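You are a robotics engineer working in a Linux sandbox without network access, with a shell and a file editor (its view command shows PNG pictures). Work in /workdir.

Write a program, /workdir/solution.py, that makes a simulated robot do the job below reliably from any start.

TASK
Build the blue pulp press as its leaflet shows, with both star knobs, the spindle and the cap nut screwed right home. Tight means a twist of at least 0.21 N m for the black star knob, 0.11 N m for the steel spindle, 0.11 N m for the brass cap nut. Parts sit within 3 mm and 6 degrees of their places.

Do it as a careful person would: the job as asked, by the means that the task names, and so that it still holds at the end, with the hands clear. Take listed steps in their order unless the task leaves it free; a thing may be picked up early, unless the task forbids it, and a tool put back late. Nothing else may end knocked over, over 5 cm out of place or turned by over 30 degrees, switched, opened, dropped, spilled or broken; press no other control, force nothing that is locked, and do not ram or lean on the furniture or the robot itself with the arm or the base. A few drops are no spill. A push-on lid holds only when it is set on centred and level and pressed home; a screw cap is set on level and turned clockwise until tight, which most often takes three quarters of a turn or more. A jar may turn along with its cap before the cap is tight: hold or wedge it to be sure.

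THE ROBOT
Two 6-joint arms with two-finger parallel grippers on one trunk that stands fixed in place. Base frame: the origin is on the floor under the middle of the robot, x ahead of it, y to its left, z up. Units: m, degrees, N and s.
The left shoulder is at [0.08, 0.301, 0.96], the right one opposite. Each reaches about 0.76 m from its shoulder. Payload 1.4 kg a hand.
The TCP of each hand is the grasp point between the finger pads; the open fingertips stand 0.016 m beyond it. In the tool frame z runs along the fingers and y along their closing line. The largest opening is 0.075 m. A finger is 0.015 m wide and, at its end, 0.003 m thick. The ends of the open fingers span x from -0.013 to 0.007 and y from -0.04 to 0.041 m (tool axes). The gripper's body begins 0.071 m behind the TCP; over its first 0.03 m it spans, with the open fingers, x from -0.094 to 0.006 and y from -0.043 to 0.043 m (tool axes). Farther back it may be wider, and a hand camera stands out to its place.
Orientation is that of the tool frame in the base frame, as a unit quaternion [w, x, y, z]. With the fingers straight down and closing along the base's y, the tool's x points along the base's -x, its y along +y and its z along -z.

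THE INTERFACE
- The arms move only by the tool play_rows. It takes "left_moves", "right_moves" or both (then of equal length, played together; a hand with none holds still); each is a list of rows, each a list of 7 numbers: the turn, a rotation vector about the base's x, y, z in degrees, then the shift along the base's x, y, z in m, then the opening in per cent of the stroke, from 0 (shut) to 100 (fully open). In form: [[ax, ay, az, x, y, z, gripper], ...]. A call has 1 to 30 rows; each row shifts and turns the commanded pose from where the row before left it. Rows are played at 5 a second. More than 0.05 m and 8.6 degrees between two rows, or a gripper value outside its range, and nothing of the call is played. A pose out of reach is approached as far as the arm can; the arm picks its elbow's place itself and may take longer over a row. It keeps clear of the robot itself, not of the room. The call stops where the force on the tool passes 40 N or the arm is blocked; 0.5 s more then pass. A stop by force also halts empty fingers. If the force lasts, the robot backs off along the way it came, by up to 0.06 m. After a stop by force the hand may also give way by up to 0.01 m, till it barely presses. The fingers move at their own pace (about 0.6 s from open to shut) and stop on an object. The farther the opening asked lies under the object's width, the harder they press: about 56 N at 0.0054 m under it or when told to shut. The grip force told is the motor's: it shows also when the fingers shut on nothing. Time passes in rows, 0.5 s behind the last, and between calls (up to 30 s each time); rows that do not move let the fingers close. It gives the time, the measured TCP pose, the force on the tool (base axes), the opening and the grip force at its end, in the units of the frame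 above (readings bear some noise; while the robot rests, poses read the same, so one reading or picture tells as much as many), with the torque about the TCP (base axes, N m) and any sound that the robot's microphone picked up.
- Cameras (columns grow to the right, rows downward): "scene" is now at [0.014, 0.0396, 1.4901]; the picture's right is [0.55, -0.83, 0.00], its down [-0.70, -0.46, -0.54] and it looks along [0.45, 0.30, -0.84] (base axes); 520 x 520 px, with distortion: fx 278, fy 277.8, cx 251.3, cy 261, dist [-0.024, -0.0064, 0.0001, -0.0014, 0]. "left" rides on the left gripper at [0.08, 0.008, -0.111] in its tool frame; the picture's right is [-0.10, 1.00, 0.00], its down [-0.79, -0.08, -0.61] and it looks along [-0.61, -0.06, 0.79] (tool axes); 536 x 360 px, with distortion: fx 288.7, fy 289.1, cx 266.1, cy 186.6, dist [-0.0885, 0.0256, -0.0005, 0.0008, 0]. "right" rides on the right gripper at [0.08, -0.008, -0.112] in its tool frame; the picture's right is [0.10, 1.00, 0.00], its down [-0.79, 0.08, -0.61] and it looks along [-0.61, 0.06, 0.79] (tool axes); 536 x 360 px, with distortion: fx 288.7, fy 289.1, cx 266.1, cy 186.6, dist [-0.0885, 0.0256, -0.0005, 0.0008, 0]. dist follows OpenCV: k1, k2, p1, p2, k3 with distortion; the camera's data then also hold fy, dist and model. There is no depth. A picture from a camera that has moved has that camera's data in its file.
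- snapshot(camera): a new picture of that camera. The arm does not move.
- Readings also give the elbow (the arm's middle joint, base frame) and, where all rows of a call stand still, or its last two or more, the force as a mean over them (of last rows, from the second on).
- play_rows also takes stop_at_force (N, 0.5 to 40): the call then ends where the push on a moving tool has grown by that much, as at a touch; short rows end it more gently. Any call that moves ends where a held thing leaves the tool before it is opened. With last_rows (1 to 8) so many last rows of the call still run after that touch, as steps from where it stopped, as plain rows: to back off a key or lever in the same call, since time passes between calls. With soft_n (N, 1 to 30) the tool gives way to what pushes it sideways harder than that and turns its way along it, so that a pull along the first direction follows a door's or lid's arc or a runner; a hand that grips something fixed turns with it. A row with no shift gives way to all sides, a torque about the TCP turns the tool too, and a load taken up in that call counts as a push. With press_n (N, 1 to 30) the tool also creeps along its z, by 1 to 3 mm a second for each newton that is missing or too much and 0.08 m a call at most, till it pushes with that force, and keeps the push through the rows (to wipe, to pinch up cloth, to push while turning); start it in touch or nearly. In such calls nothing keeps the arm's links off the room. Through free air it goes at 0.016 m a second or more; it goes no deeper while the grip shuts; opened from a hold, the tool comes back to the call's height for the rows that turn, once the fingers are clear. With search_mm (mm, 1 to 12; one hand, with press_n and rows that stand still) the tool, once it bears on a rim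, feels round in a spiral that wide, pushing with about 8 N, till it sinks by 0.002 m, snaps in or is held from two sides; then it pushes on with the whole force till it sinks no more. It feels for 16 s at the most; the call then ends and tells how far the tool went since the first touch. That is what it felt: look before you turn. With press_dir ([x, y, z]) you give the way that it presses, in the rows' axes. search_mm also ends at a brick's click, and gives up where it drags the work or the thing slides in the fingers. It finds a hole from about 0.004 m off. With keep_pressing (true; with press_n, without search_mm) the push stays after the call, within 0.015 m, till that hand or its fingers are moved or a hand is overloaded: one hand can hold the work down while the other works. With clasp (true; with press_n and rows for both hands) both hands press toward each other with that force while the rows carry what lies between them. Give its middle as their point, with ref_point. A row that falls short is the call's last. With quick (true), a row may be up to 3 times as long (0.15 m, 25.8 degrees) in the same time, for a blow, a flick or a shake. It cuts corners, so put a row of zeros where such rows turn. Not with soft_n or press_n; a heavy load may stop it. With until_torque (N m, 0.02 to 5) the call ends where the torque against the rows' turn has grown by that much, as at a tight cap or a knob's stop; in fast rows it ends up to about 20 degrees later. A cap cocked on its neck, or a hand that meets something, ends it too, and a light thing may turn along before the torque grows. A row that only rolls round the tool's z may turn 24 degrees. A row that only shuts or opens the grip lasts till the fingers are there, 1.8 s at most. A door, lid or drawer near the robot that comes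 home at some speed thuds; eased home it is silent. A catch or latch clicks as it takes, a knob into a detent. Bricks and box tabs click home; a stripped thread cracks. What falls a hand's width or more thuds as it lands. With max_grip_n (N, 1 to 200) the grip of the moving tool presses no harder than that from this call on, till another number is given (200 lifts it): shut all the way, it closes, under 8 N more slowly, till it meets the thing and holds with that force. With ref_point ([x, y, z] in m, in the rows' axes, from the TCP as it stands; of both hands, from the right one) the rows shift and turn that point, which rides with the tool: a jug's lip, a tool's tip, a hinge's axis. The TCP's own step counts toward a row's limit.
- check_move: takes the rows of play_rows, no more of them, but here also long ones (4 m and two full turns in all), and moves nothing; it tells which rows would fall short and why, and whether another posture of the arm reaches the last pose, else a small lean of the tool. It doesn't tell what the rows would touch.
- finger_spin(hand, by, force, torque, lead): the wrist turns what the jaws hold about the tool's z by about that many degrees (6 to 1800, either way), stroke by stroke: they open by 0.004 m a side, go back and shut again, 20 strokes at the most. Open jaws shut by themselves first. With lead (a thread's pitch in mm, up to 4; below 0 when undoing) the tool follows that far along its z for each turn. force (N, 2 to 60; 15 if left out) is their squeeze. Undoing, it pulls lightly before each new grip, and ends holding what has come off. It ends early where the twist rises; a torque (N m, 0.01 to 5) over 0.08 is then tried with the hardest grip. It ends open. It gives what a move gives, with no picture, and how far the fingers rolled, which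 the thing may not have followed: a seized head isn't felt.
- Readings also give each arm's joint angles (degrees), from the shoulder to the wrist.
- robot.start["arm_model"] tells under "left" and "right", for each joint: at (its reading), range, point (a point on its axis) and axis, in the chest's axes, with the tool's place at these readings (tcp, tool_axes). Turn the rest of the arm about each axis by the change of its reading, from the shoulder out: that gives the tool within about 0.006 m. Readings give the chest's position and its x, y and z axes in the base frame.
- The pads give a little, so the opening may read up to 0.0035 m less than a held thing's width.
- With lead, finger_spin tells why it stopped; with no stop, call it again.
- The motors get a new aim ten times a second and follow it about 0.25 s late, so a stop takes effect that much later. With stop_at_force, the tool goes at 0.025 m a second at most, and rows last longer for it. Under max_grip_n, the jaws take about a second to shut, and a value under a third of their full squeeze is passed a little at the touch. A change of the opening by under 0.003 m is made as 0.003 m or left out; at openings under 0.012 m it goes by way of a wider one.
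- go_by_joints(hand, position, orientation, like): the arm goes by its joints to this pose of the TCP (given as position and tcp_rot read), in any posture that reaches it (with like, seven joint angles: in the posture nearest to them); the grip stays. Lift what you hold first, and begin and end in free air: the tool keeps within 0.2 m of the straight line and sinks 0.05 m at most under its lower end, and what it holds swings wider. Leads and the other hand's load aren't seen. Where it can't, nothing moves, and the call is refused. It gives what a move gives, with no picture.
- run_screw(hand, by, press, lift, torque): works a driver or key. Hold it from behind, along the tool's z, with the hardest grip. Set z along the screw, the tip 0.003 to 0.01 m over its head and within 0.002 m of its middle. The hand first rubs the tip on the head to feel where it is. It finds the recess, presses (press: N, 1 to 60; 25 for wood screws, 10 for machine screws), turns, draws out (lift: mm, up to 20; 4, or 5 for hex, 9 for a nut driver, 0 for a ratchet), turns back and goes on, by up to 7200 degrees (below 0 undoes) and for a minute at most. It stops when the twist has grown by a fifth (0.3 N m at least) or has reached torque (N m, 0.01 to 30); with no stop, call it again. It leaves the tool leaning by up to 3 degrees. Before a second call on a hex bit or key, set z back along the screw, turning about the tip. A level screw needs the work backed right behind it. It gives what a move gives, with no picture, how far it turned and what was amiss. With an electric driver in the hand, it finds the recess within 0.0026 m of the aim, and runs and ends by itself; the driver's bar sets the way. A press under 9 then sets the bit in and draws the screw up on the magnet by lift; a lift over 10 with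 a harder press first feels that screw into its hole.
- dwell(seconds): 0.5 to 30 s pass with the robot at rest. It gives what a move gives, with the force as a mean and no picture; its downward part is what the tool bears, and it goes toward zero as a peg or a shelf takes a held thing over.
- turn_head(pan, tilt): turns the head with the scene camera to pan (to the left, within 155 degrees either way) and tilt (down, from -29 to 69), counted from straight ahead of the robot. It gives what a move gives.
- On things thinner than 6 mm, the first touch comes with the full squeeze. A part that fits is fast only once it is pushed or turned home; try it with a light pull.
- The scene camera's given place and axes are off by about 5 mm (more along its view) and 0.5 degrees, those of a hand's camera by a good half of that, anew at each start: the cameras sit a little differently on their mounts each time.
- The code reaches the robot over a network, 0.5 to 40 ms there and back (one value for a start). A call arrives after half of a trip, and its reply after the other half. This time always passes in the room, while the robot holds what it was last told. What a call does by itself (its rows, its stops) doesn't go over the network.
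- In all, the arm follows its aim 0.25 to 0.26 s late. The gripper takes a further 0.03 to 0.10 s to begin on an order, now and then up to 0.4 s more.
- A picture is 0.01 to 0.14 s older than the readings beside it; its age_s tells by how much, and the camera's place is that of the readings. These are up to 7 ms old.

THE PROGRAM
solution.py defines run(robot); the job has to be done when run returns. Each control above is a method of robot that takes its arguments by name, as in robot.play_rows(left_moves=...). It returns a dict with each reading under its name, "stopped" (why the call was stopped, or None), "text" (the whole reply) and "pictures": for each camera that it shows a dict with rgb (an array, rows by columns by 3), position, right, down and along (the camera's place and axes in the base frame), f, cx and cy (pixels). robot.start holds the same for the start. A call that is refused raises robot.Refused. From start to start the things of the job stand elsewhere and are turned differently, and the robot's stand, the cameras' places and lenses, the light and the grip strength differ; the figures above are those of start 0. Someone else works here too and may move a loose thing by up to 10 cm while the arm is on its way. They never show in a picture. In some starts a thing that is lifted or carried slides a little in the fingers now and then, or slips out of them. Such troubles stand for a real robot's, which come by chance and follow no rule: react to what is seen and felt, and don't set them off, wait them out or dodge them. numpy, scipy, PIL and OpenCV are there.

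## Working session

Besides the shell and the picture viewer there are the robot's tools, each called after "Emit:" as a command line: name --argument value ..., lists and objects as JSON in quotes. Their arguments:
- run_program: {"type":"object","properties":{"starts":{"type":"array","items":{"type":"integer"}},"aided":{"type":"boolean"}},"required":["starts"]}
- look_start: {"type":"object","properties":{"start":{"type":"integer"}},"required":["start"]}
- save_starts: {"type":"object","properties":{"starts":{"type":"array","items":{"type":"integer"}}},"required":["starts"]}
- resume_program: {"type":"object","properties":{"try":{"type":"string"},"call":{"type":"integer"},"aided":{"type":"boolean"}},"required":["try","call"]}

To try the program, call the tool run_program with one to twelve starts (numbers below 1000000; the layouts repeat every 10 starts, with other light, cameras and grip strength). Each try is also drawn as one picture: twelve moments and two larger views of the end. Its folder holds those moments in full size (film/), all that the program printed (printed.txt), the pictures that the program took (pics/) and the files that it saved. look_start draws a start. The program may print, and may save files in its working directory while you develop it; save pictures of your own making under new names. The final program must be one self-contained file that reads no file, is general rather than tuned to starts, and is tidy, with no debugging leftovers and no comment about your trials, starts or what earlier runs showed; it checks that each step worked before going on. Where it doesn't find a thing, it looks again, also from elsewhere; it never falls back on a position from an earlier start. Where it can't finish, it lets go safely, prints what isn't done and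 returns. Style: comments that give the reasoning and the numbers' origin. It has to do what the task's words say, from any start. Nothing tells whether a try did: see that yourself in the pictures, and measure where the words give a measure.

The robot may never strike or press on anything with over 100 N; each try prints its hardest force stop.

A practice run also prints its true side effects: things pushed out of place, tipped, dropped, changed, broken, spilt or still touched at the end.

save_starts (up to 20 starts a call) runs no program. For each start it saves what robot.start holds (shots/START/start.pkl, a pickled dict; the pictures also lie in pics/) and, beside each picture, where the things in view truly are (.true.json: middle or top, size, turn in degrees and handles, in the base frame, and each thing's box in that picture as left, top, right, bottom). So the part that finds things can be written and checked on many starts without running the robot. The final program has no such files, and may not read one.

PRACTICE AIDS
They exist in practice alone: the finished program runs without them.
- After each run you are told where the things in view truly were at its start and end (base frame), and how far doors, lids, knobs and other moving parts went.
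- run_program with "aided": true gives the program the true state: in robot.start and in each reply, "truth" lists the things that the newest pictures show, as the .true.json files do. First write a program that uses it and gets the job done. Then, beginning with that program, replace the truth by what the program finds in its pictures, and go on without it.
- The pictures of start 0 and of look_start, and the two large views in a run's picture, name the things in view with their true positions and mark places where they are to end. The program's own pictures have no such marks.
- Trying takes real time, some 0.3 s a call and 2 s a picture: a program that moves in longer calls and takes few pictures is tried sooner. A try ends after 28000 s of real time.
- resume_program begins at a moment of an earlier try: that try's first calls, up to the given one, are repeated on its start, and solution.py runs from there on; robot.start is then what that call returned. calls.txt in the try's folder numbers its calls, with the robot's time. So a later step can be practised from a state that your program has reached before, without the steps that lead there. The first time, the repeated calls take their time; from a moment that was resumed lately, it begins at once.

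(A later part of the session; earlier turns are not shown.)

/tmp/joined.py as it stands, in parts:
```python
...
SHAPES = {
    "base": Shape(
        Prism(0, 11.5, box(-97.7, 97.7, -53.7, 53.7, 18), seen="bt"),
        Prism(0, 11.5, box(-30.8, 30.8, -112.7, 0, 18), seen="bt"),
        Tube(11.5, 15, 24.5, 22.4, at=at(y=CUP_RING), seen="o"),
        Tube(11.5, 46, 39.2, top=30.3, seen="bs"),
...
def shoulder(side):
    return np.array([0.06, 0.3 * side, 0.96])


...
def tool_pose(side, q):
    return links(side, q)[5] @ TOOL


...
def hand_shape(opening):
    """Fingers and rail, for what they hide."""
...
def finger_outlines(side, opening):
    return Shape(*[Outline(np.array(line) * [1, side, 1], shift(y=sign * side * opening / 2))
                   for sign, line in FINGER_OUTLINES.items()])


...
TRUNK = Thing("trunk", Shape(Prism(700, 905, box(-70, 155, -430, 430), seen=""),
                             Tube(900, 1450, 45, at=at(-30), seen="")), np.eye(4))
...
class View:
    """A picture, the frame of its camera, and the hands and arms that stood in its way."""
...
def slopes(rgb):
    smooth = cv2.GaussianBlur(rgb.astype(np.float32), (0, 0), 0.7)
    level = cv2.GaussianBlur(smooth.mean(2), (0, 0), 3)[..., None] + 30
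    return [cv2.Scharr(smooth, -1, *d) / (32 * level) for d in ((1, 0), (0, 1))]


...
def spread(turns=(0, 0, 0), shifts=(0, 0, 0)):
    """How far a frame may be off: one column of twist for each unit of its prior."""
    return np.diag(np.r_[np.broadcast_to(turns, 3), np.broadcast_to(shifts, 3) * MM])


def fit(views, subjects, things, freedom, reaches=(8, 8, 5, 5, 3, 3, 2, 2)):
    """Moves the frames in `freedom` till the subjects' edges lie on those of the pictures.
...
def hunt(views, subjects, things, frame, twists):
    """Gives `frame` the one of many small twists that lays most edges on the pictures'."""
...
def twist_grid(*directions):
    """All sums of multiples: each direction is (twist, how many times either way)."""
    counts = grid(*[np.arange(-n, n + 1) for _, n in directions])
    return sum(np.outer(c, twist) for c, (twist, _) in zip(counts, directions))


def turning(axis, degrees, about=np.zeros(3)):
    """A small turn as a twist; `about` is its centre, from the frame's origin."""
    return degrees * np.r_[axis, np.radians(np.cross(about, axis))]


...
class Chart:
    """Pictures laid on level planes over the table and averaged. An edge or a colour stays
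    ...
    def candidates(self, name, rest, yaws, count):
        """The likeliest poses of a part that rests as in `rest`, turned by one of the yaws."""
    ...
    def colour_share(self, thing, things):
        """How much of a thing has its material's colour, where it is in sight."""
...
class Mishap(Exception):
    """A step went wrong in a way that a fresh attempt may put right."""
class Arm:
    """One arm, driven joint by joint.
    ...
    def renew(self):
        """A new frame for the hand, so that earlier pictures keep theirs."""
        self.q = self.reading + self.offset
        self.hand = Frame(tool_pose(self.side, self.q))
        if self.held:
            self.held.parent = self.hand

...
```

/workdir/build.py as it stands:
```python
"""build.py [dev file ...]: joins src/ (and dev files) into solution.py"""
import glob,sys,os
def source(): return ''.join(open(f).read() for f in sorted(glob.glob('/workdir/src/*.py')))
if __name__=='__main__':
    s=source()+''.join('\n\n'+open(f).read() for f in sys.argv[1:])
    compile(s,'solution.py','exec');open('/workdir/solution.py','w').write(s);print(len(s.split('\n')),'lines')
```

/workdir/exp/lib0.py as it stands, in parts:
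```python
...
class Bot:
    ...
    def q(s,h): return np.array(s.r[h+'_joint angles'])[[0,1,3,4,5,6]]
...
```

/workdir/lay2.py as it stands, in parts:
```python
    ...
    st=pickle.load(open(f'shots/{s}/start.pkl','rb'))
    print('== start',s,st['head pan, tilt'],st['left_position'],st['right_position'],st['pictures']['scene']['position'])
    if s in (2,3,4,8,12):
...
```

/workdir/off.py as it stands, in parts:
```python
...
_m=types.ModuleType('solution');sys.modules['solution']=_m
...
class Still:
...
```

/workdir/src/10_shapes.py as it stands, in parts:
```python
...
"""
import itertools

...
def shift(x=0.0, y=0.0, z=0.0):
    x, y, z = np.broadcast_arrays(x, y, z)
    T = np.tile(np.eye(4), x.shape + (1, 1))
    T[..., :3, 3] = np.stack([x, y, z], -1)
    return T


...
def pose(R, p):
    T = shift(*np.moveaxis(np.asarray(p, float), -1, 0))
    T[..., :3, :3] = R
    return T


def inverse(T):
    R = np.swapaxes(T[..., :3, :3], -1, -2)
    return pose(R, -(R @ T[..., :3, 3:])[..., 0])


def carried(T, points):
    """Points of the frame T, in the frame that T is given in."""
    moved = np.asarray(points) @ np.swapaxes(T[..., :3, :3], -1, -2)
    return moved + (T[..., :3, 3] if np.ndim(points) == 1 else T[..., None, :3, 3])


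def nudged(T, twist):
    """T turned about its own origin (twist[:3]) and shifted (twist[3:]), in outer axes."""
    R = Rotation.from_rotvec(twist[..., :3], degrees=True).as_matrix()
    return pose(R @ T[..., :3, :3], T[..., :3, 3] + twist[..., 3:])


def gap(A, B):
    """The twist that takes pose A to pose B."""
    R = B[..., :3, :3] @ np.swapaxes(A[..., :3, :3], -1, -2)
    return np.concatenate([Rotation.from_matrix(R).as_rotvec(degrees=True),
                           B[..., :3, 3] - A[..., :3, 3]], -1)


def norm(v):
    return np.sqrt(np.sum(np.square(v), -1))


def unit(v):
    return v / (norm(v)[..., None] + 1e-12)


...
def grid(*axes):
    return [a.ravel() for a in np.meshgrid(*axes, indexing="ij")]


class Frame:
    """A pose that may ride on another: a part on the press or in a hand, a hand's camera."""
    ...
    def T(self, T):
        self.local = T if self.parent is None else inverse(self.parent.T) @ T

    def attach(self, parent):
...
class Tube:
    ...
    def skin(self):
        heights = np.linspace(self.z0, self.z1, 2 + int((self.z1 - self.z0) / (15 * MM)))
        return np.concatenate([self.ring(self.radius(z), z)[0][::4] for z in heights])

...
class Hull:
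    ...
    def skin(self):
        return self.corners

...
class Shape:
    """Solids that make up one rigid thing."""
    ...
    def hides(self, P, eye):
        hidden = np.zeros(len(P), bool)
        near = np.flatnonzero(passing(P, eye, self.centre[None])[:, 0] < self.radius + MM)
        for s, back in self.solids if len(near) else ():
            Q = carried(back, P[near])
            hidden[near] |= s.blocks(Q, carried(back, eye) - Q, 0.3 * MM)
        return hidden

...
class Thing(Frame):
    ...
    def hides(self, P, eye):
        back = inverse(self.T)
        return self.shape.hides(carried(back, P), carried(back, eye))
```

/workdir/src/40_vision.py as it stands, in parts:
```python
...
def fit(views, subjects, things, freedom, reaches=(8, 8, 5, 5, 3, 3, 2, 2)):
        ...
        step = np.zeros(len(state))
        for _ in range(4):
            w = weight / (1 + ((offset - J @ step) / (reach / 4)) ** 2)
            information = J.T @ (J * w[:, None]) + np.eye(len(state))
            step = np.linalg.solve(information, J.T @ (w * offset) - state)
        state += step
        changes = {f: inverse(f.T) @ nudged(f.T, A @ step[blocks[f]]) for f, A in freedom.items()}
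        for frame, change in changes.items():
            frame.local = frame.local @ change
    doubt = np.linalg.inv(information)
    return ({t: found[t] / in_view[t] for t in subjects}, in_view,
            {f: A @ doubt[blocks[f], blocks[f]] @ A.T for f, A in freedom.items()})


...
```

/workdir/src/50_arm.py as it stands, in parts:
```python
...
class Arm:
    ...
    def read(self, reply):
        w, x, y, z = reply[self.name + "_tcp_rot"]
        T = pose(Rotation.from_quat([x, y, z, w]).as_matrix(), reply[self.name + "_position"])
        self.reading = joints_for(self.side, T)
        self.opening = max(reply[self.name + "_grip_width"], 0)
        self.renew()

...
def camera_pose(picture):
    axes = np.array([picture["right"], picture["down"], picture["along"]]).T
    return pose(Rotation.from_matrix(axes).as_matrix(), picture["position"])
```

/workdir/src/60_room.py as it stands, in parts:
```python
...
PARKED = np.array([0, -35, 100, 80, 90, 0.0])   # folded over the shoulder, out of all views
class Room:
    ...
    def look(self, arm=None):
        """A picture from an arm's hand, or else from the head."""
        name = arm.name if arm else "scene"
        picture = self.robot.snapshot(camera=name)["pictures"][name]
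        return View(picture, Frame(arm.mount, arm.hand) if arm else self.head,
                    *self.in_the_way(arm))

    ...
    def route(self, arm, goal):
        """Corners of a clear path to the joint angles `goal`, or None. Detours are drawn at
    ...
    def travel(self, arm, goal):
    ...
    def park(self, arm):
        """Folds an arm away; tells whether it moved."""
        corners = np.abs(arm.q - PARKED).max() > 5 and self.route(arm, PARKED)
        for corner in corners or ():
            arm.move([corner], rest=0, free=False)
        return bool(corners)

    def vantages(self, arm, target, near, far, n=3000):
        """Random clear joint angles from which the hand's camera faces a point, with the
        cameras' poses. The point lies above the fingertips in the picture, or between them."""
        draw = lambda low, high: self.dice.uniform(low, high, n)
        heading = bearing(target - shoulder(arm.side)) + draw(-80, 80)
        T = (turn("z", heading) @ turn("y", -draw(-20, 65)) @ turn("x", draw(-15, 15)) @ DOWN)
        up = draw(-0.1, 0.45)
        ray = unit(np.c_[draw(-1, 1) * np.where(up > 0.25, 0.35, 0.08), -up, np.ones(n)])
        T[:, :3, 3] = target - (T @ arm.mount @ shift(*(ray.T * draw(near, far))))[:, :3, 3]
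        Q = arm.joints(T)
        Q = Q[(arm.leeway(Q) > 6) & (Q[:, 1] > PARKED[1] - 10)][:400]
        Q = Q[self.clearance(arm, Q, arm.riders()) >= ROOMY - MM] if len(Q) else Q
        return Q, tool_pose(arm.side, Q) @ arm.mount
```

View /workdir/pics/a.png

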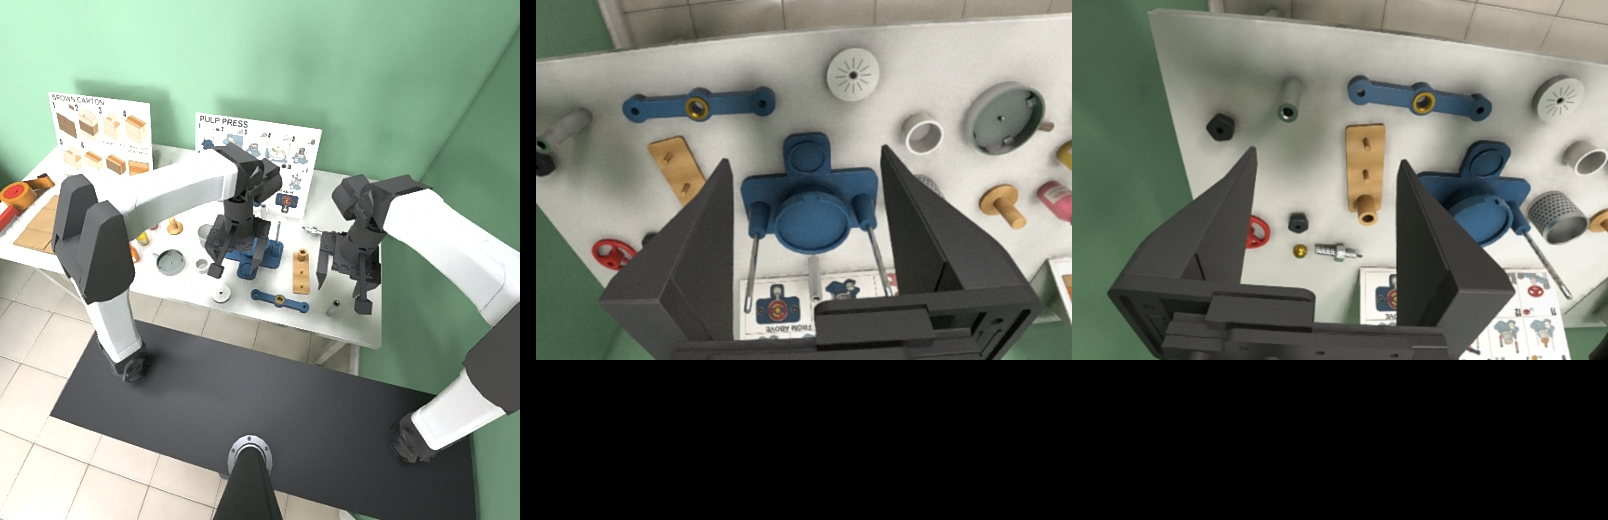

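```bash
cd /workdir && cat > src/70_survey.py <<'E'


# ------------------------------------------------------ getting to know robot and table

class Survey(Room):
    """Finds the base, measures the robot's own errors against it, then finds the parts."""

    def find_base(self):
        pan, tilt = self.robot.start["head pan, tilt"]
        for more in (0, 25, -25):
            if more:
                self.robot.turn_head(pan=pan + more, tilt=tilt)
            view = self.look()
            chart = Chart([view], shift(0.48, 0, self.table), (0.8, 1.4))
            for T in chart.candidates("base", np.eye(4), range(-180, 180, 5), 3):
                base = Thing("base", SHAPES["base"], T)
                found = fit([view], [base], [base], {base: spread((0, 0, 3), (5, 5, 10))},
                            (4, 3, 3, 2, 2))[0]
                if found[base] > 0.5 and chart.colour_share(base, []) > 0.6:
                    self.base, self.things, self.table = base, [base], T[2, 3]
                    self.guess = base.T
                    return view
        raise Mishap("the base is nowhere to be seen")

    def fit_mount(self, arm, views):
        """The camera's true place on the hand, from where its pictures show the fingers."""
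        camera, copies = Frame(arm.mount), [copy.copy(view) for view in views]
        for view in copies:
            view.camera, view.hands, view.balls = camera, [], view.balls[:0]
        fingers = Thing("fingers", finger_outlines(arm.side, arm.opening), np.eye(4))
        fit(copies, [fingers], [], {camera: spread(0.3, 4)}, (16, 16, 12, 12, 8, 8, 5, 5, 3, 2, 2))
        arm.mount = camera.T
        for view in views:
            seen_from = view.camera.T
            view.camera.local = arm.mount
            view.camera.parent.T = seen_from @ inverse(arm.mount)

    def sight_base(self, arm, visited):
        """Takes a picture of the whole base from a posture unlike those visited, and finds
        from it where the hand truly is. The readings may be 6 degrees off at first."""
        centre = carried(self.base.T, [0, -0.02, 0.04])
        Q, cameras = self.vantages(arm, centre, 0.22, 0.55)
        distance = norm(cameras[:, :3, 3] - centre)
        merit = self.share_in_view(arm, cameras, carried(self.base.T, self.base.shape.skin[::9]))
        merit = merit ** 3 / distance ** 2
        if visited:
            merit *= cdist(Q * [2, 1, 1, 1, 1, 0.5], np.array(visited) * [2, 1, 1, 1, 1, 0.5]).min(1)
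        self.travel(arm, Q[merit.argmax()])
        view, hand = self.look(arm), arm.hand
        right, down, along = view.camera.T[:3, :3].T
        eye, aim = view.eye - hand.T[:3, 3], centre - hand.T[:3, 3]
        for step, n in ((0.5, 12), (0.3, 3)):
            hunt([view], [self.base], self.things, hand, twist_grid(
                (turning(right, step, eye), n), (turning(down, step, eye), n),
                (turning(unit(aim - eye), 3 * step, eye), 2)))
        found, _, doubt = fit([view], [self.base], self.things, {hand: spread(2, 12)})
        return view, found[self.base], doubt[hand]

    def solve_offsets(self, sightings):
        """Joint offsets and the base's pose that explain all sightings of the base best.
        Play and flexing leave about 1 mm and 0.25 degrees that no offset explains."""
        taken = [(arm, reading, inverse(self.base.T) @ view.camera.parent.T, np.linalg.inv(
            np.linalg.cholesky(doubt + spread(0.25, 1) ** 2))) for arm, reading, view, doubt in sightings]

        def base_at(x):
            return nudged(self.guess, spread((0, 0, 1), (10, 10, 8))[:, 2:] @ x[12:])

        def misfit(x):
            return np.concatenate([x] + [weight @ gap(base_at(x) @ seen, tool_pose(
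                arm.side, reading + 1.2 * x[:12].reshape(2, 6)[self.arms.index(arm)]))
                for arm, reading, seen, weight in taken])

        x = least_squares(misfit, np.zeros(16), loss="soft_l1", f_scale=2).x
        self.base.T = base_at(x)
        self.table = self.base.T[2, 3]
        for (_, _, view, _), (_, _, seen, _) in zip(sightings, taken):
            view.camera.parent.T = self.base.T @ seen
        for arm, offset in zip(self.arms, 1.2 * x[:12].reshape(2, 6)):
            arm.offset = offset
            arm.renew()
        return misfit(x)

    def calibrate(self):
        """Six good sightings for each arm; returns their pictures."""
        sightings = []
        for arm in self.arms:
            visited, views = [], []
            while len(views) < 6:
                if len(visited) == 12:
                    raise Mishap(f"the {arm.name} hand gets no clear picture of the base")
                view, found, doubt = self.sight_base(arm, visited)
                visited.append(arm.q)
                if found > 0.5:
                    views.append(view)
                    sightings.append((arm, arm.reading, view, doubt))
                    self.fit_mount(arm, views)
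                    self.solve_offsets(sightings)
            self.park(arm)
        return [view for _, _, view, _ in sightings]

    def glance(self, point):
        """A picture of a place on the table, from as steeply above as the nearer arm gets."""
        arm = min(self.arms, key=lambda a: norm(shoulder(a.side) - point))
        Q, cameras = self.vantages(arm, point, 0.25, 0.5)
        x, y = grid(*[np.linspace(-0.12, 0.12, 7)] * 2)
        sight = cameras[:, :3, 3] - point
        merit = self.share_in_view(arm, cameras, point + np.c_[x, y, 0 * x]) ** 2
        self.travel(arm, Q[(merit * sight[:, 2] / norm(sight) ** 3).argmax()])
        return self.look(arm)
E
cat >> src/60_room.py <<'E'

    def share_in_view(self, arm, cameras, P):
        """For each pose of a hand's camera, the share of the points that it would show past
        its own fingers. The picture spans 40 degrees to each side and 30 upwards."""
        C = carried(inverse(cameras), P).reshape(-1, 3)
        shown = (np.abs(C[:, :2]) < C[:, 2:] * [0.85, 0.58]).all(1)
        shown[shown] = ~hand_shape(arm.opening).hides(carried(arm.mount, C[shown]), arm.mount[:3, 3])
        return shown.reshape(len(cameras), -1).mean(1)
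E
sed -i 's/^import itertools/import copy\nimport itertools/' src/10_shapes.py
mkdir -p dev && cat > dev/log.py <<'E'
import pickle, time, traceback
np.set_printoptions(suppress=True,precision=2,linewidth=170)
class Tap:
    def __init__(s,robot):
        s.r=robot;s.start=robot.start;s.Refused=robot.Refused;s.calls=[];s.truth={};s.last=robot.start;s.t0=time.time();s.note(robot.start)
    def note(s,r):
        T=r.get('truth') or []
        s.now=T
        for t in T: s.truth[(t['name'],tuple(np.round(t['centre'],3)))]=t
    def __getattr__(s,n):
        if n.startswith('__'): raise AttributeError(n)
        f=getattr(s.r,n)
        def g(**k):
            r=f(**k);s.note(r)
            if 't' in r and 'left_position' in r:s.last=r
            s.calls.append((n,k,{a:b for a,b in r.items() if a not in('pictures',)}));return r
        return g
    def __reduce__(s): return (dict,())
MOVES=[]
_move=Arm.move
def move(self,corners,pace=1.0,free=True,**k):
    q0=self.q.copy();_move(self,corners,pace,free,**k)
    MOVES.append(dict(arm=self.name,q0=q0,goal=np.array(corners[-1]),q=self.q.copy(),aim=self.aim.copy(),read=self.reading.copy(),way=self.way.copy(),free=free,held=self.held and self.held.name,rest=k.get('rest',3),pace=pace))
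Arm.move=move
def _gs(s): return {k:v for k,v in s.__dict__.items() if k!='slope'}
def _ss(s,d): s.__dict__.update(d);s.slope=slopes(s.rgb)
View.__getstate__=_gs;View.__setstate__=_ss
class Pk(pickle.Pickler):
    def persistent_id(s,o):
        if isinstance(o,Shape):
            for k,v in SHAPES.items():
                if v is o:return 'S'+k
        if o is TRUNK:return 'T'
        if isinstance(o,Tap):return 'R'
    def reducer_override(s,o):
        if isinstance(o,type) and o.__name__ in globals() and globals()[o.__name__] is o and o.__module__==Shape.__module__: return (eval,("__import__('builtins').SOL['%s']"%o.__name__,))
        return NotImplemented
import builtins;builtins.SOL=globals()
def dump(o,f):
    with open(f,'wb') as h: Pk(h).dump(o)
E
cat > dev/t_survey.py <<'E'
def run(robot):
    R=Tap(robot);s=Survey(R);t0=time.time()
    for a in s.arms:s.park(a)
    v0=s.find_base()
    o=s.sight_base
    def sb(arm,vis):
        r=o(arm,vis);print(arm.name,arm.q,round(r[1],2),'miss',MOVES[-1]['q']-MOVES[-1]['goal']);return r
    s.sight_base=sb
    o2=s.solve_offsets
    def so(x):
        r=o2(x);so.r=r;return r
    s.solve_offsets=so
    V=s.calibrate();del s.sight_base,s.solve_offsets
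    print([a.offset for a in s.arms],s.base.T[:3,3]*1000,so.r[16:].reshape(-1,6).std(0))
    for x in(-0.25,0.27):
        for y in(-0.1,0.1): V.append(s.glance(carried(s.base.T,[x,y,0])))
        for a in s.arms:s.park(a)
    print('time',time.time()-t0,time.process_time(),R.last['t'],len(R.calls))
    dump(dict(s=s,V=[v0]+V,truth=list(R.truth.values()),moves=MOVES),'log.pkl')
E
cat >> off.py <<'E'
import builtins;builtins.SOL=_m.__dict__
def _ss(s,d): s.__dict__.update(d);s.slope=slopes(s.rgb)
View.__setstate__=_ss
class Up(pickle.Unpickler):
    def persistent_load(s,k): return SHAPES[k[1:]] if k[0]=='S' else TRUNK if k=='T' else None
def load(f): return Up(open(f,'rb')).load()
E
python3 build.py dev/log.py dev/t_survey.py && python3 - <<'E'
from off import *
for n in (0,2,9):
    s=Survey(Still(n));v=s.find_base();print(s.base.T[:3,3])
    for a in s.arms:
        t0=time.time();print(s.route(a,PARKED),time.time()-t0)
        a.reading=PARKED;a.renew()
    for a in s.arms:
        c=carried(s.base.T,[0,-.02,.04]);Q,C=s.vantages(a,c,.22,.55);m=s.share_in_view(a,C,carried(s.base.T,s.base.shape.skin[::9]));d=norm(C[:,:3,3]-c);k=(m**3/d**2).argmax();print(len(Q),m[k],d[k],Q[k],s.route(a,Q[k]),time.time()-t0)
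E
```

```text
1301 lines
[0.41 0.39 0.74]
[array([  0., -35., 100.,  80.,  90.,   0.])] 0.00420069694519043
[array([  0., -35., 100.,  80.,  90.,   0.])] 0.006749629974365234
72 1.0 0.3395948615580074 [-23.    11.5   94.84  75.56  84.57 -13.85] [array([-23.  ,  11.5 ,  94.84,  75.56,  84.57, -13.85])] 0.043064117431640625
42 1.0 0.44118844352191616 [57.63 47.72 36.5  68.51 90.01 10.9 ] [array([57.63, 47.72, 36.5 , 68.51, 90.01, 10.9 ])] 0.07120823860168457
[ 0.56 -0.07  0.73]
[array([  0., -35., 100.,  80.,  90.,   0.])] 0.0047304630279541016
[array([  0., -35., 100.,  80.,  90.,   0.])] 0.004828214645385742
65 0.9876543209876543 0.3994114055894996 [ 25.89  33.75  62.1   67.79  74.3  -26.91] [array([ 25.89,  33.75,  62.1 ,  67.79,  74.3 , -26.91])] 0.03345966339111328
57 1.0 0.3607721814134977 [18.53 34.98 65.62 71.47 70.15 70.33] [array([18.53, 34.98, 65.62, 71.47, 70.15, 70.33])] 0.06380057334899902
[0.49 0.31 0.74]
[array([  0., -35., 100.,  80.,  90.,   0.])] 0.004489898681640625
[array([  0., -35., 100.,  80.,  90.,   0.])] 0.003943204879760742
77 0.9753086419753086 0.33423725719591996 [  4.93  23.46  79.54  74.16  96.15 -23.95] [array([  4.93,  23.46,  79.54,  74.16,  96.15, -23.95])] 0.03761601448059082
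40 0.9629629629629629 0.4058269379269847 [ 56.69  41.6   51.73  52.84 102.11  -3.39] [array([ 56.69,  41.6 ,  51.73,  52.84, 102.11,  -3.39])] 0.0652306079864502
```

```bash
cd /workdir && sed -i 's/near, far, n=3000/near, far, n=12000/' src/60_room.py && wc -l src/* && python3 build.py dev/log.py dev/t_survey.py
```

```text
  336 src/10_shapes.py
   51 src/20_parts.py
  140 src/30_kinematics.py
  173 src/40_vision.py
  148 src/45_search.py
  129 src/50_arm.py
  151 src/60_room.py
  109 src/70_survey.py
 1237 total
1301 lines
```

Emit:
run_program --starts '[0,1,2,6]' --aided true

```text
start 0: the program crashed; ended at 25 s after 10 calls; force stops 0; side effects: none; picture: runs/009_start0/film.png
truly, at the start (base frame, m): white drip cup middle [0.15, 0.497, 0.756], turned 153.0 degrees; steel juice dish middle [0.208, 0.415, 0.751], turned -49.0 degrees; white drain disc middle [0.268, 0.284, 0.747], turned -45.0 degrees; steel press basket middle [0.422, 0.522, 0.77], turned -129.0 degrees; wooden ram middle [0.294, 0.58, 0.77], turned 126.0 degrees; steel pillar middle [0.435, 0.216, 0.78], turned 61.0 degrees; steel pillar middle [0.475, 0.473, 0.78], turned -34.0 degrees; blue yoke middle [0.39, 0.174, 0.751], turned 125.0 degrees; red hand wheel middle [0.521, 0.064, 0.752], turned -29.0 degrees; black star knob middle [0.639, 0.194, 0.75], turned 64.0 degrees; black star knob middle [0.547, 0.185, 0.75], turned -79.0 degrees; steel spindle middle [0.571, 0.36, 0.755], turned 88.0 degrees; brass cap nut middle [0.647, 0.305, 0.75], turned 17.0 degrees; blue press base middle [0.389, 0.361, 0.828], turned -45.0 degrees; wooden parts holder middle [0.52, 0.265, 0.763], turned -45.0 degrees; pink bottle middle [0.153, 0.662, 0.78], turned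 -30.0 degrees
truly, at the end (base frame, m): white drip cup middle [0.15, 0.497, 0.756], turned 153.0 degrees; steel juice dish middle [0.208, 0.415, 0.751], turned -49.0 degrees; white drain disc middle [0.268, 0.284, 0.747], turned -45.0 degrees; steel press basket middle [0.422, 0.522, 0.77], turned -129.0 degrees; wooden ram middle [0.294, 0.58, 0.77], turned 126.0 degrees; steel pillar middle [0.435, 0.216, 0.78], turned 61.0 degrees; steel pillar middle [0.475, 0.473, 0.78], turned -34.0 degrees; blue yoke middle [0.39, 0.174, 0.751], turned 125.0 degrees; red hand wheel middle [0.521, 0.064, 0.752], turned -29.0 degrees; black star knob middle [0.639, 0.194, 0.75], turned 64.0 degrees; black star knob middle [0.547, 0.185, 0.75], turned -79.0 degrees; steel spindle middle [0.571, 0.36, 0.755], turned 88.0 degrees; brass cap nut middle [0.647, 0.305, 0.75], turned 17.0 degrees; blue press base middle [0.389, 0.361, 0.828], turned -45.0 degrees; wooden parts holder middle [0.52, 0.265, 0.763], turned -45.0 degrees; orange bottle middle [0.051, 0.56, 0.78], turned -58.0 degrees
left [-20.91  -9.05 117.71  59.92  93.03 -60.82] 0.81 miss [ 0.09  0.25  0.5  -0.3   0.17  0.27]
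left [ 66.12 -42.31 133.91  81.15 126.18  83.17] 0.8 miss [ 0.25 -0.25 -0.04  0.64 -0.37  0.7 ]
left [  1.99   4.36 102.6   79.29 109.32  66.31] 0.82 miss [-0.11  0.25 -0.31  0.01 -0.27 -0.29]
Traceback (most recent call last):
  File "solution.py", line 1294, in run
    V=s.calibrate();del s.sight_base,s.solve_offsets
  File "solution.py", line 1219, in calibrate
    view, found, doubt = self.sight_base(arm, visited)
                         ~~~~~~~~~~~~~~~^^^^^^^^^^^^^^
  File "solution.py", line 1288, in sb
    r=o(arm,vis);print(arm.name,arm.q,round(r[1],2),'miss',MOVES[-1]['q']-MOVES[-1]['goal']);return r
  File "solution.py", line 1172, in sight_base
    merit = self.share_in_view(arm, cameras, carried(self.base.T, self.base.shape.skin[::9]))
  File "solution.py", line 1128, in share_in_view
    return shown.reshape(len(cameras), -1).mean(1)
           ~~~~~~~~~~~~~^^^^^^^^^^^^^^^^^^
ValueError: cannot reshape array of size 0 into shape (0,newaxis)

start 1: the program crashed; ended at 59 s after 28 calls; force stops 0; side effects: none; picture: runs/009_start1/film.png
truly, at the start (base frame, m): white drip cup middle [0.524, 0.176, 0.756], turned -126.0 degrees; steel juice dish middle [0.348, 0.139, 0.751], turned -38.0 degrees; white drain disc middle [0.341, -0.029, 0.747], turned -80.0 degrees; steel press basket middle [0.488, 0.05, 0.77], turned -118.0 degrees; wooden ram middle [0.61, 0.119, 0.77], turned 91.0 degrees; steel pillar middle [0.632, -0.111, 0.78], turned 50.0 degrees; steel pillar middle [0.669, -0.431, 0.78], turned -2.0 degrees; blue yoke middle [0.32, -0.203, 0.751], turned 100.0 degrees; red hand wheel middle [0.376, -0.469, 0.752], turned -169.0 degrees; black star knob middle [0.388, -0.346, 0.75], turned -22.0 degrees; black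 star knob middle [0.617, -0.459, 0.75], turned -128.0 degrees; steel spindle middle [0.615, -0.276, 0.755], turned 53.0 degrees; brass cap nut middle [0.52, -0.344, 0.75], turned -54.0 degrees; wooden parts holder middle [0.511, -0.273, 0.763], turned -91.0 degrees; orange bottle middle [0.382, 0.26, 0.78], turned -103.0 degrees; blue press base middle [0.481, -0.12, 0.828], turned -90.0 degrees
truly, at the end (base frame, m): white drip cup middle [0.524, 0.176, 0.756], turned -126.0 degrees; steel juice dish middle [0.348, 0.139, 0.751], turned -38.0 degrees; white drain disc middle [0.341, -0.029, 0.747], turned -80.0 degrees; steel press basket middle [0.488, 0.05, 0.77], turned -118.0 degrees; wooden ram middle [0.61, 0.119, 0.77], turned 91.0 degrees; steel pillar middle [0.632, -0.111, 0.78], turned 50.0 degrees; steel pillar middle [0.669, -0.431, 0.78], turned -2.0 degrees; blue yoke middle [0.32, -0.203, 0.751], turned 100.0 degrees; red hand wheel middle [0.376, -0.469, 0.752], turned -169.0 degrees; black star knob middle [0.388, -0.346, 0.75], turned -22.0 degrees; black star knob middle [0.617, -0.459, 0.75], turned -128.0 degrees; steel spindle middle [0.615, -0.276, 0.755], turned 53.0 degrees; brass cap nut middle [0.52, -0.344, 0.75], turned -54.0 degrees; orange bottle middle [0.382, 0.26, 0.78], turned -103.0 degrees; blue press base middle [0.481, -0.12, 0.828], turned -90.0 degrees; yellow bottle middle [0.454, 0.26, 0.78], turned -89.0 degrees
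left [ 28.87  40.06  54.85  62.85  72.33 -65.07] 0.83 miss [ 0.16  0.51  0.12 -0.36  0.08  0.13]
left [ 85.81  24.89  79.72  71.3  127.18  93.3 ] 0.82 miss [ 0.05  0.35 -0.35  1.43 -0.09  0.31]
left [ 56.86  41.15  48.57  76.36 104.67  22.6 ] 0.86 miss [-0.13 -0.16  0.38 -0.19 -0.28 -0.04]
left [ 39.77  -3.2  112.12  39.56  91.5   10.45] 0.19 miss [ 0.25 -0.27 -0.28  0.52  0.19  0.04]
left [ -3.9    1.54 111.28  42.13  51.43 -44.49] 0.19 miss [-0.08  0.19 -0.04 -0.12  0.38 -0.  ]
left [ 10.22  15.95  81.29  67.02  68.49 -28.6 ] 0.2 miss [-0.02  0.07 -0.27  0.16  0.35  0.16]
left [38.26 20.58 77.63 59.74 84.21 24.1 ] 0.16 miss [ 0.03  0.21 -0.28 -0.33  0.2  -0.18]
left [42.48 34.12 59.28 69.28 94.87 -3.12] 0.15 miss [-0.14 -0.2   0.23 -0.32 -0.34 -0.22]
left [ 54.93  29.05  71.15  53.03 106.51  38.45] 0.17 miss [ 0.11 -0.1   0.27  0.18  0.15  0.01]
left [47.15 15.67 92.25 42.71 92.4   6.55] 0.14 miss [ 0.07 -0.13  0.1  -0.03 -0.19  0.02]
left [ 20.01 -16.7  130.51  25.96  60.41 -41.27] 0.21 miss [-0.15 -0.36 -0.06  0.21 -0.24  0.09]
left [ 35.9   12.92  94.76  46.91  73.59 -53.72] 0.16 miss [-0.05  0.21  0.11  0.09  0.06 -0.02]
Traceback (most recent call last):
  File "solution.py", line 1294, in run
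    V=s.calibrate();del s.sight_base,s.solve_offsets
  File "solution.py", line 1218, in calibrate
    raise Mishap(f"the {arm.name} hand gets no clear picture of the base")
<run_path>.Mishap: the left hand gets no clear picture of the base

start 2: the program crashed; ended at 71 s after 30 calls; force stops 0; side effects: none; picture: runs/009_start2/film.png
truly, at the start (base frame, m): white drip cup middle [0.532, 0.23, 0.756], turned 104.0 degrees; steel juice dish middle [0.408, 0.15, 0.751], turned -176.0 degrees; white drain disc middle [0.369, -0.002, 0.747], turned 88.0 degrees; steel press basket middle [0.513, 0.135, 0.77], turned -82.0 degrees; wooden ram middle [0.627, 0.131, 0.77], turned 153.0 degrees; steel pillar middle [0.533, -0.422, 0.78], turned -94.0 degrees; steel pillar middle [0.614, -0.318, 0.78], turned -168.0 degrees; blue yoke middle [0.395, -0.187, 0.751], turned -83.0 degrees; red hand wheel middle [0.423, -0.383, 0.752], turned 37.0 degrees; black star knob middle [0.476, -0.293, 0.75], turned 96.0 degrees; black star knob middle [0.537, -0.294, 0.75], turned -72.0 degrees; steel spindle middle [0.74, -0.087, 0.754], turned 140.0 degrees; brass cap nut middle [0.61, -0.364, 0.75], turned 51.0 degrees; green bottle middle [0.396, 0.374, 0.78], turned -110.0 degrees; orange bottle middle [0.432, 0.31, 0.78], turned -103.0 degrees; purple bottle middle [0.468, 0.374, 0.78], turned -96.0 degrees
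truly, at the end (base frame, m): white drip cup middle [0.532, 0.23, 0.756], turned 104.0 degrees; steel juice dish middle [0.408, 0.15, 0.751], turned -176.0 degrees; white drain disc middle [0.369, -0.002, 0.747], turned 88.0 degrees; steel press basket middle [0.513, 0.135, 0.77], turned -82.0 degrees; wooden ram middle [0.627, 0.131, 0.77], turned 153.0 degrees; steel pillar middle [0.533, -0.422, 0.78], turned -94.0 degrees; steel pillar middle [0.614, -0.318, 0.78], turned -168.0 degrees; blue yoke middle [0.395, -0.187, 0.751], turned -83.0 degrees; red hand wheel middle [0.423, -0.383, 0.752], turned 37.0 degrees; black star knob middle [0.476, -0.293, 0.75], turned 96.0 degrees; black star knob middle [0.537, -0.294, 0.75], turned -72.0 degrees; steel spindle middle [0.74, -0.087, 0.754], turned 140.0 degrees; brass cap nut middle [0.61, -0.364, 0.75], turned 51.0 degrees; blue press base middle [0.531, -0.07, 0.828], turned -90.0 degrees; yellow bottle middle [0.504, 0.31, 0.78], turned -89.0 degrees; orange bottle middle [0.432, 0.31, 0.78], turned -103.0 degrees
left [ 21.97  41.67  53.22  62.93  71.77 -65.51] 0.85 miss [ 0.02  0.63 -0.01 -0.24 -0.55 -0.44]
left [ 59.08  49.18  38.15  73.18 114.89  66.22] 0.86 miss [ 0.06  0.24 -0.08  0.33  0.21  0.31]
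left [ 45.05  -7.43 117.8   33.96  92.8   -2.49] 0.78 miss [-0.05 -0.26 -0.13  0.26 -0.27 -0.18]
left [34.5  26.53 68.24 58.03 93.5  23.82] 0.12 miss [ 0.08 -0.16  0.56 -0.21  0.4   0.16]
left [  0.46 -12.96 126.57  27.65  60.58 -33.88] 0.24 miss [-0.18 -0.21  0.14  0.37  0.05 -0.25]
left [-10.03  32.21  74.4   57.85  43.28 -67.18] 0.2 miss [ 0.04  0.2  -0.35  0.48  0.61  0.37]
left [ 59.21  14.6   97.89  36.36 127.02  49.08] 0.16 miss [ 0.29  0.18 -0.15 -0.09  0.51  0.61]
left [ 16.1    6.64  91.59  52.03  77.11 -14.37] 0.18 miss [ 0.09 -0.57  0.03  0.09 -0.21 -0.21]
left [ 77.33 -32.95 138.06  41.27 137.9   49.5 ] 0.21 miss [-0.1  -0.37  0.38 -0.39 -0.17 -0.17]
left [ 32.34  10.09  99.01  32.41  84.04 -18.15] 0.13 miss [-0.04 -0.21  0.34 -0.01 -0.44  0.22]
left [ 53.24  38.57  59.73  61.98 121.95  61.81] 0.14 miss [ 0.11 -0.45  0.77 -0.61  0.14  0.28]
left [27.54 40.87 53.34 64.5  85.9  -4.43] 0.14 miss [-0.13  0.2  -0.51 -0.09 -0.11 -0.3 ]
Traceback (most recent call last):
  File "solution.py", line 1294, in run
    V=s.calibrate();del s.sight_base,s.solve_offsets
  File "solution.py", line 1218, in calibrate
    raise Mishap(f"the {arm.name} hand gets no clear picture of the base")
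<run_path>.Mishap: the left hand gets no clear picture of the base

start 6: the program crashed; ended at 72 s after 30 calls; force stops 0; side effects: none; picture: runs/009_start6/film.png
truly, at the start (base frame, m): white drip cup middle [0.401, 0.273, 0.756], turned -165.0 degrees; steel juice dish middle [0.397, 0.395, 0.751], turned 168.0 degrees; white drain disc middle [0.327, 0.187, 0.747], turned -89.0 degrees; steel press basket middle [0.511, 0.287, 0.77], turned -93.0 degrees; wooden ram middle [0.535, 0.427, 0.77], turned -176.0 degrees; steel pillar middle [0.647, 0.128, 0.78], turned -80.0 degrees; steel pillar middle [0.346, -0.144, 0.78], turned -25.0 degrees; blue yoke middle [0.346, 0.008, 0.751], turned -92.0 degrees; red hand wheel middle [0.6, -0.221, 0.752], turned -80.0 degrees; black star knob middle [0.403, -0.233, 0.75], turned 136.0 degrees; black star knob middle [0.566, -0.134, 0.75], turned -120.0 degrees; steel spindle middle [0.635, -0.06, 0.755], turned 172.0 degrees; brass cap nut middle [0.642, -0.129, 0.75], turned 169.0 degrees; wooden parts holder middle [0.463, -0.041, 0.763], turned -81.0 degrees; blue press base middle [0.481, 0.13, 0.828], turned -90.0 degrees; orange bottle middle [0.382, 0.51, 0.78], turned -103.0 degrees
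truly, at the end (base frame, m): white drip cup middle [0.401, 0.273, 0.756], turned -165.0 degrees; steel juice dish middle [0.397, 0.395, 0.751], turned 168.0 degrees; white drain disc middle [0.327, 0.187, 0.747], turned -89.0 degrees; steel press basket middle [0.511, 0.287, 0.77], turned -93.0 degrees; wooden ram middle [0.535, 0.427, 0.77], turned -176.0 degrees; steel pillar middle [0.647, 0.128, 0.78], turned -80.0 degrees; steel pillar middle [0.346, -0.144, 0.78], turned -25.0 degrees; blue yoke middle [0.346, 0.008, 0.751], turned -92.0 degrees; red hand wheel middle [0.6, -0.221, 0.752], turned -80.0 degrees; black star knob middle [0.403, -0.233, 0.75], turned 136.0 degrees; black star knob middle [0.566, -0.134, 0.75], turned -120.0 degrees; steel spindle middle [0.635, -0.06, 0.755], turned 172.0 degrees; brass cap nut middle [0.642, -0.129, 0.75], turned 169.0 degrees; blue press base middle [0.481, 0.13, 0.828], turned -90.0 degrees; orange bottle middle [0.382, 0.51, 0.78], turned -103.0 degrees; green bottle middle [0.346, 0.574, 0.78], turned -110.0 degrees
left [ 27.99  28.33  73.89  75.55 110.98 -63.91] 0.75 miss [-0.    0.51 -0.37 -0.23 -0.31 -0.2 ]
left [21.4  37.43 60.07 78.14 85.98 77.83] 0.76 miss [-0.14 -0.04  0.24  0.01 -0.04  0.15]
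left [-36.98 -16.13 127.24  70.98  45.13 -77.67] 0.74 miss [-0.3   0.48 -0.01 -0.16  0.22 -0.53]
left [ 10.33  16.13 101.02  60.86  83.65  53.31] 0.12 miss [-0.05 -0.24  0.21 -0.06  0.41 -0.18]
left [  1.25  43.71  60.52  68.64  82.03 -18.78] 0.13 miss [ 0.11 -0.01 -0.06 -0.   -0.13  0.28]
left [ 26.77   8.99 106.4   53.66 106.17  49.42] 0.18 miss [ 0.19 -0.27  0.39  0.18  0.07  0.06]
left [-0.28 28.11 85.16 73.96 73.43 37.4 ] 0.15 miss [-0.13 -0.09  0.07  0.06 -0.07  0.27]
left [16.07 30.46 70.66 69.36 99.56  8.11] 0.15 miss [-0.03  0.41 -0.31 -0.08 -0.09 -0.01]
left [  7.01  32.16  78.92  50.22  84.54 -56.68] 0.17 miss [ 0.05 -0.01  0.46 -0.1  -0.06 -0.05]
left [ 7.42 31.94 78.28 69.82 84.18  8.7 ] 0.16 miss [ 0.04  0.03  0.02 -0.13 -0.13  0.12]
left [ 9.53 37.28 74.18 74.59 81.2  54.3 ] 0.18 miss [-0.01 -0.08 -0.07  0.13 -0.1  -0.02]
left [  8.99  -9.78 134.73  13.94  91.67 -15.95] 0.2 miss [-0.09 -0.59  0.1   0.13  0.08 -0.26]
Traceback (most recent call last):
  File "solution.py", line 1294, in run
    V=s.calibrate();del s.sight_base,s.solve_offsets
  File "solution.py", line 1218, in calibrate
    raise Mishap(f"the {arm.name} hand gets no clear picture of the base")
<run_path>.Mishap: the left hand gets no clear picture of the base
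```

```bash
ls /workdir/runs
```

```text
002_start1
003_start4
004_start0
005_start0
005_start5
006_start1
007_start4
008_start4
009_start0
009_start1
009_start2
009_start6
```

```bash
cd /workdir && python3 - <<'E'
import re
def sub(f,a,b):
    s=open(f).read();assert s.count(a)==1,(f,a,s.count(a));open(f,'w').write(s.replace(a,b))
sub('src/10_shapes.py','''        self.local = T if self.parent is None else inverse(self.parent.T) @ T
''','''        self.local = squared(T if self.parent is None else inverse(self.parent.T) @ T)
''')
sub('src/10_shapes.py','''def carried(T, points):''','''def squared(T):
    """T with its axes at right angles again; rounding errors would grow with each update."""
    U, _, V = np.linalg.svd(T[:3, :3])
    return pose(U @ V, T[:3, 3])


def carried(T, points):''')
sub('src/40_vision.py','frame.local = frame.local @ change','frame.local = squared(frame.local @ change)')
sub('src/70_survey.py','arm.mount = camera.T','arm.mount = camera.T')
sub('src/50_arm.py','return pose(Rotation.from_matrix(axes).as_matrix(), picture["position"])','return squared(pose(axes, picture["position"]))')
E
cat > ed.py <<'E'
def sub(f,a,b,n=1):
    import glob
    f=glob.glob('/workdir/src/'+f+'*')[0] if f[0].isdigit() else '/workdir/'+f
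    s=open(f).read();assert s.count(a)==n,(f,a,s.count(a));open(f,'w').write(s.replace(a,b))
E
cat >> dev/log.py <<'E'
LOGF=open('dev.txt','w')
def say(*a): print(*a,file=LOGF,flush=True)
E
sed -i 's/print(/say(/' dev/t_survey.py && python3 build.py dev/log.py dev/t_survey.py
```

```text
1309 lines
```

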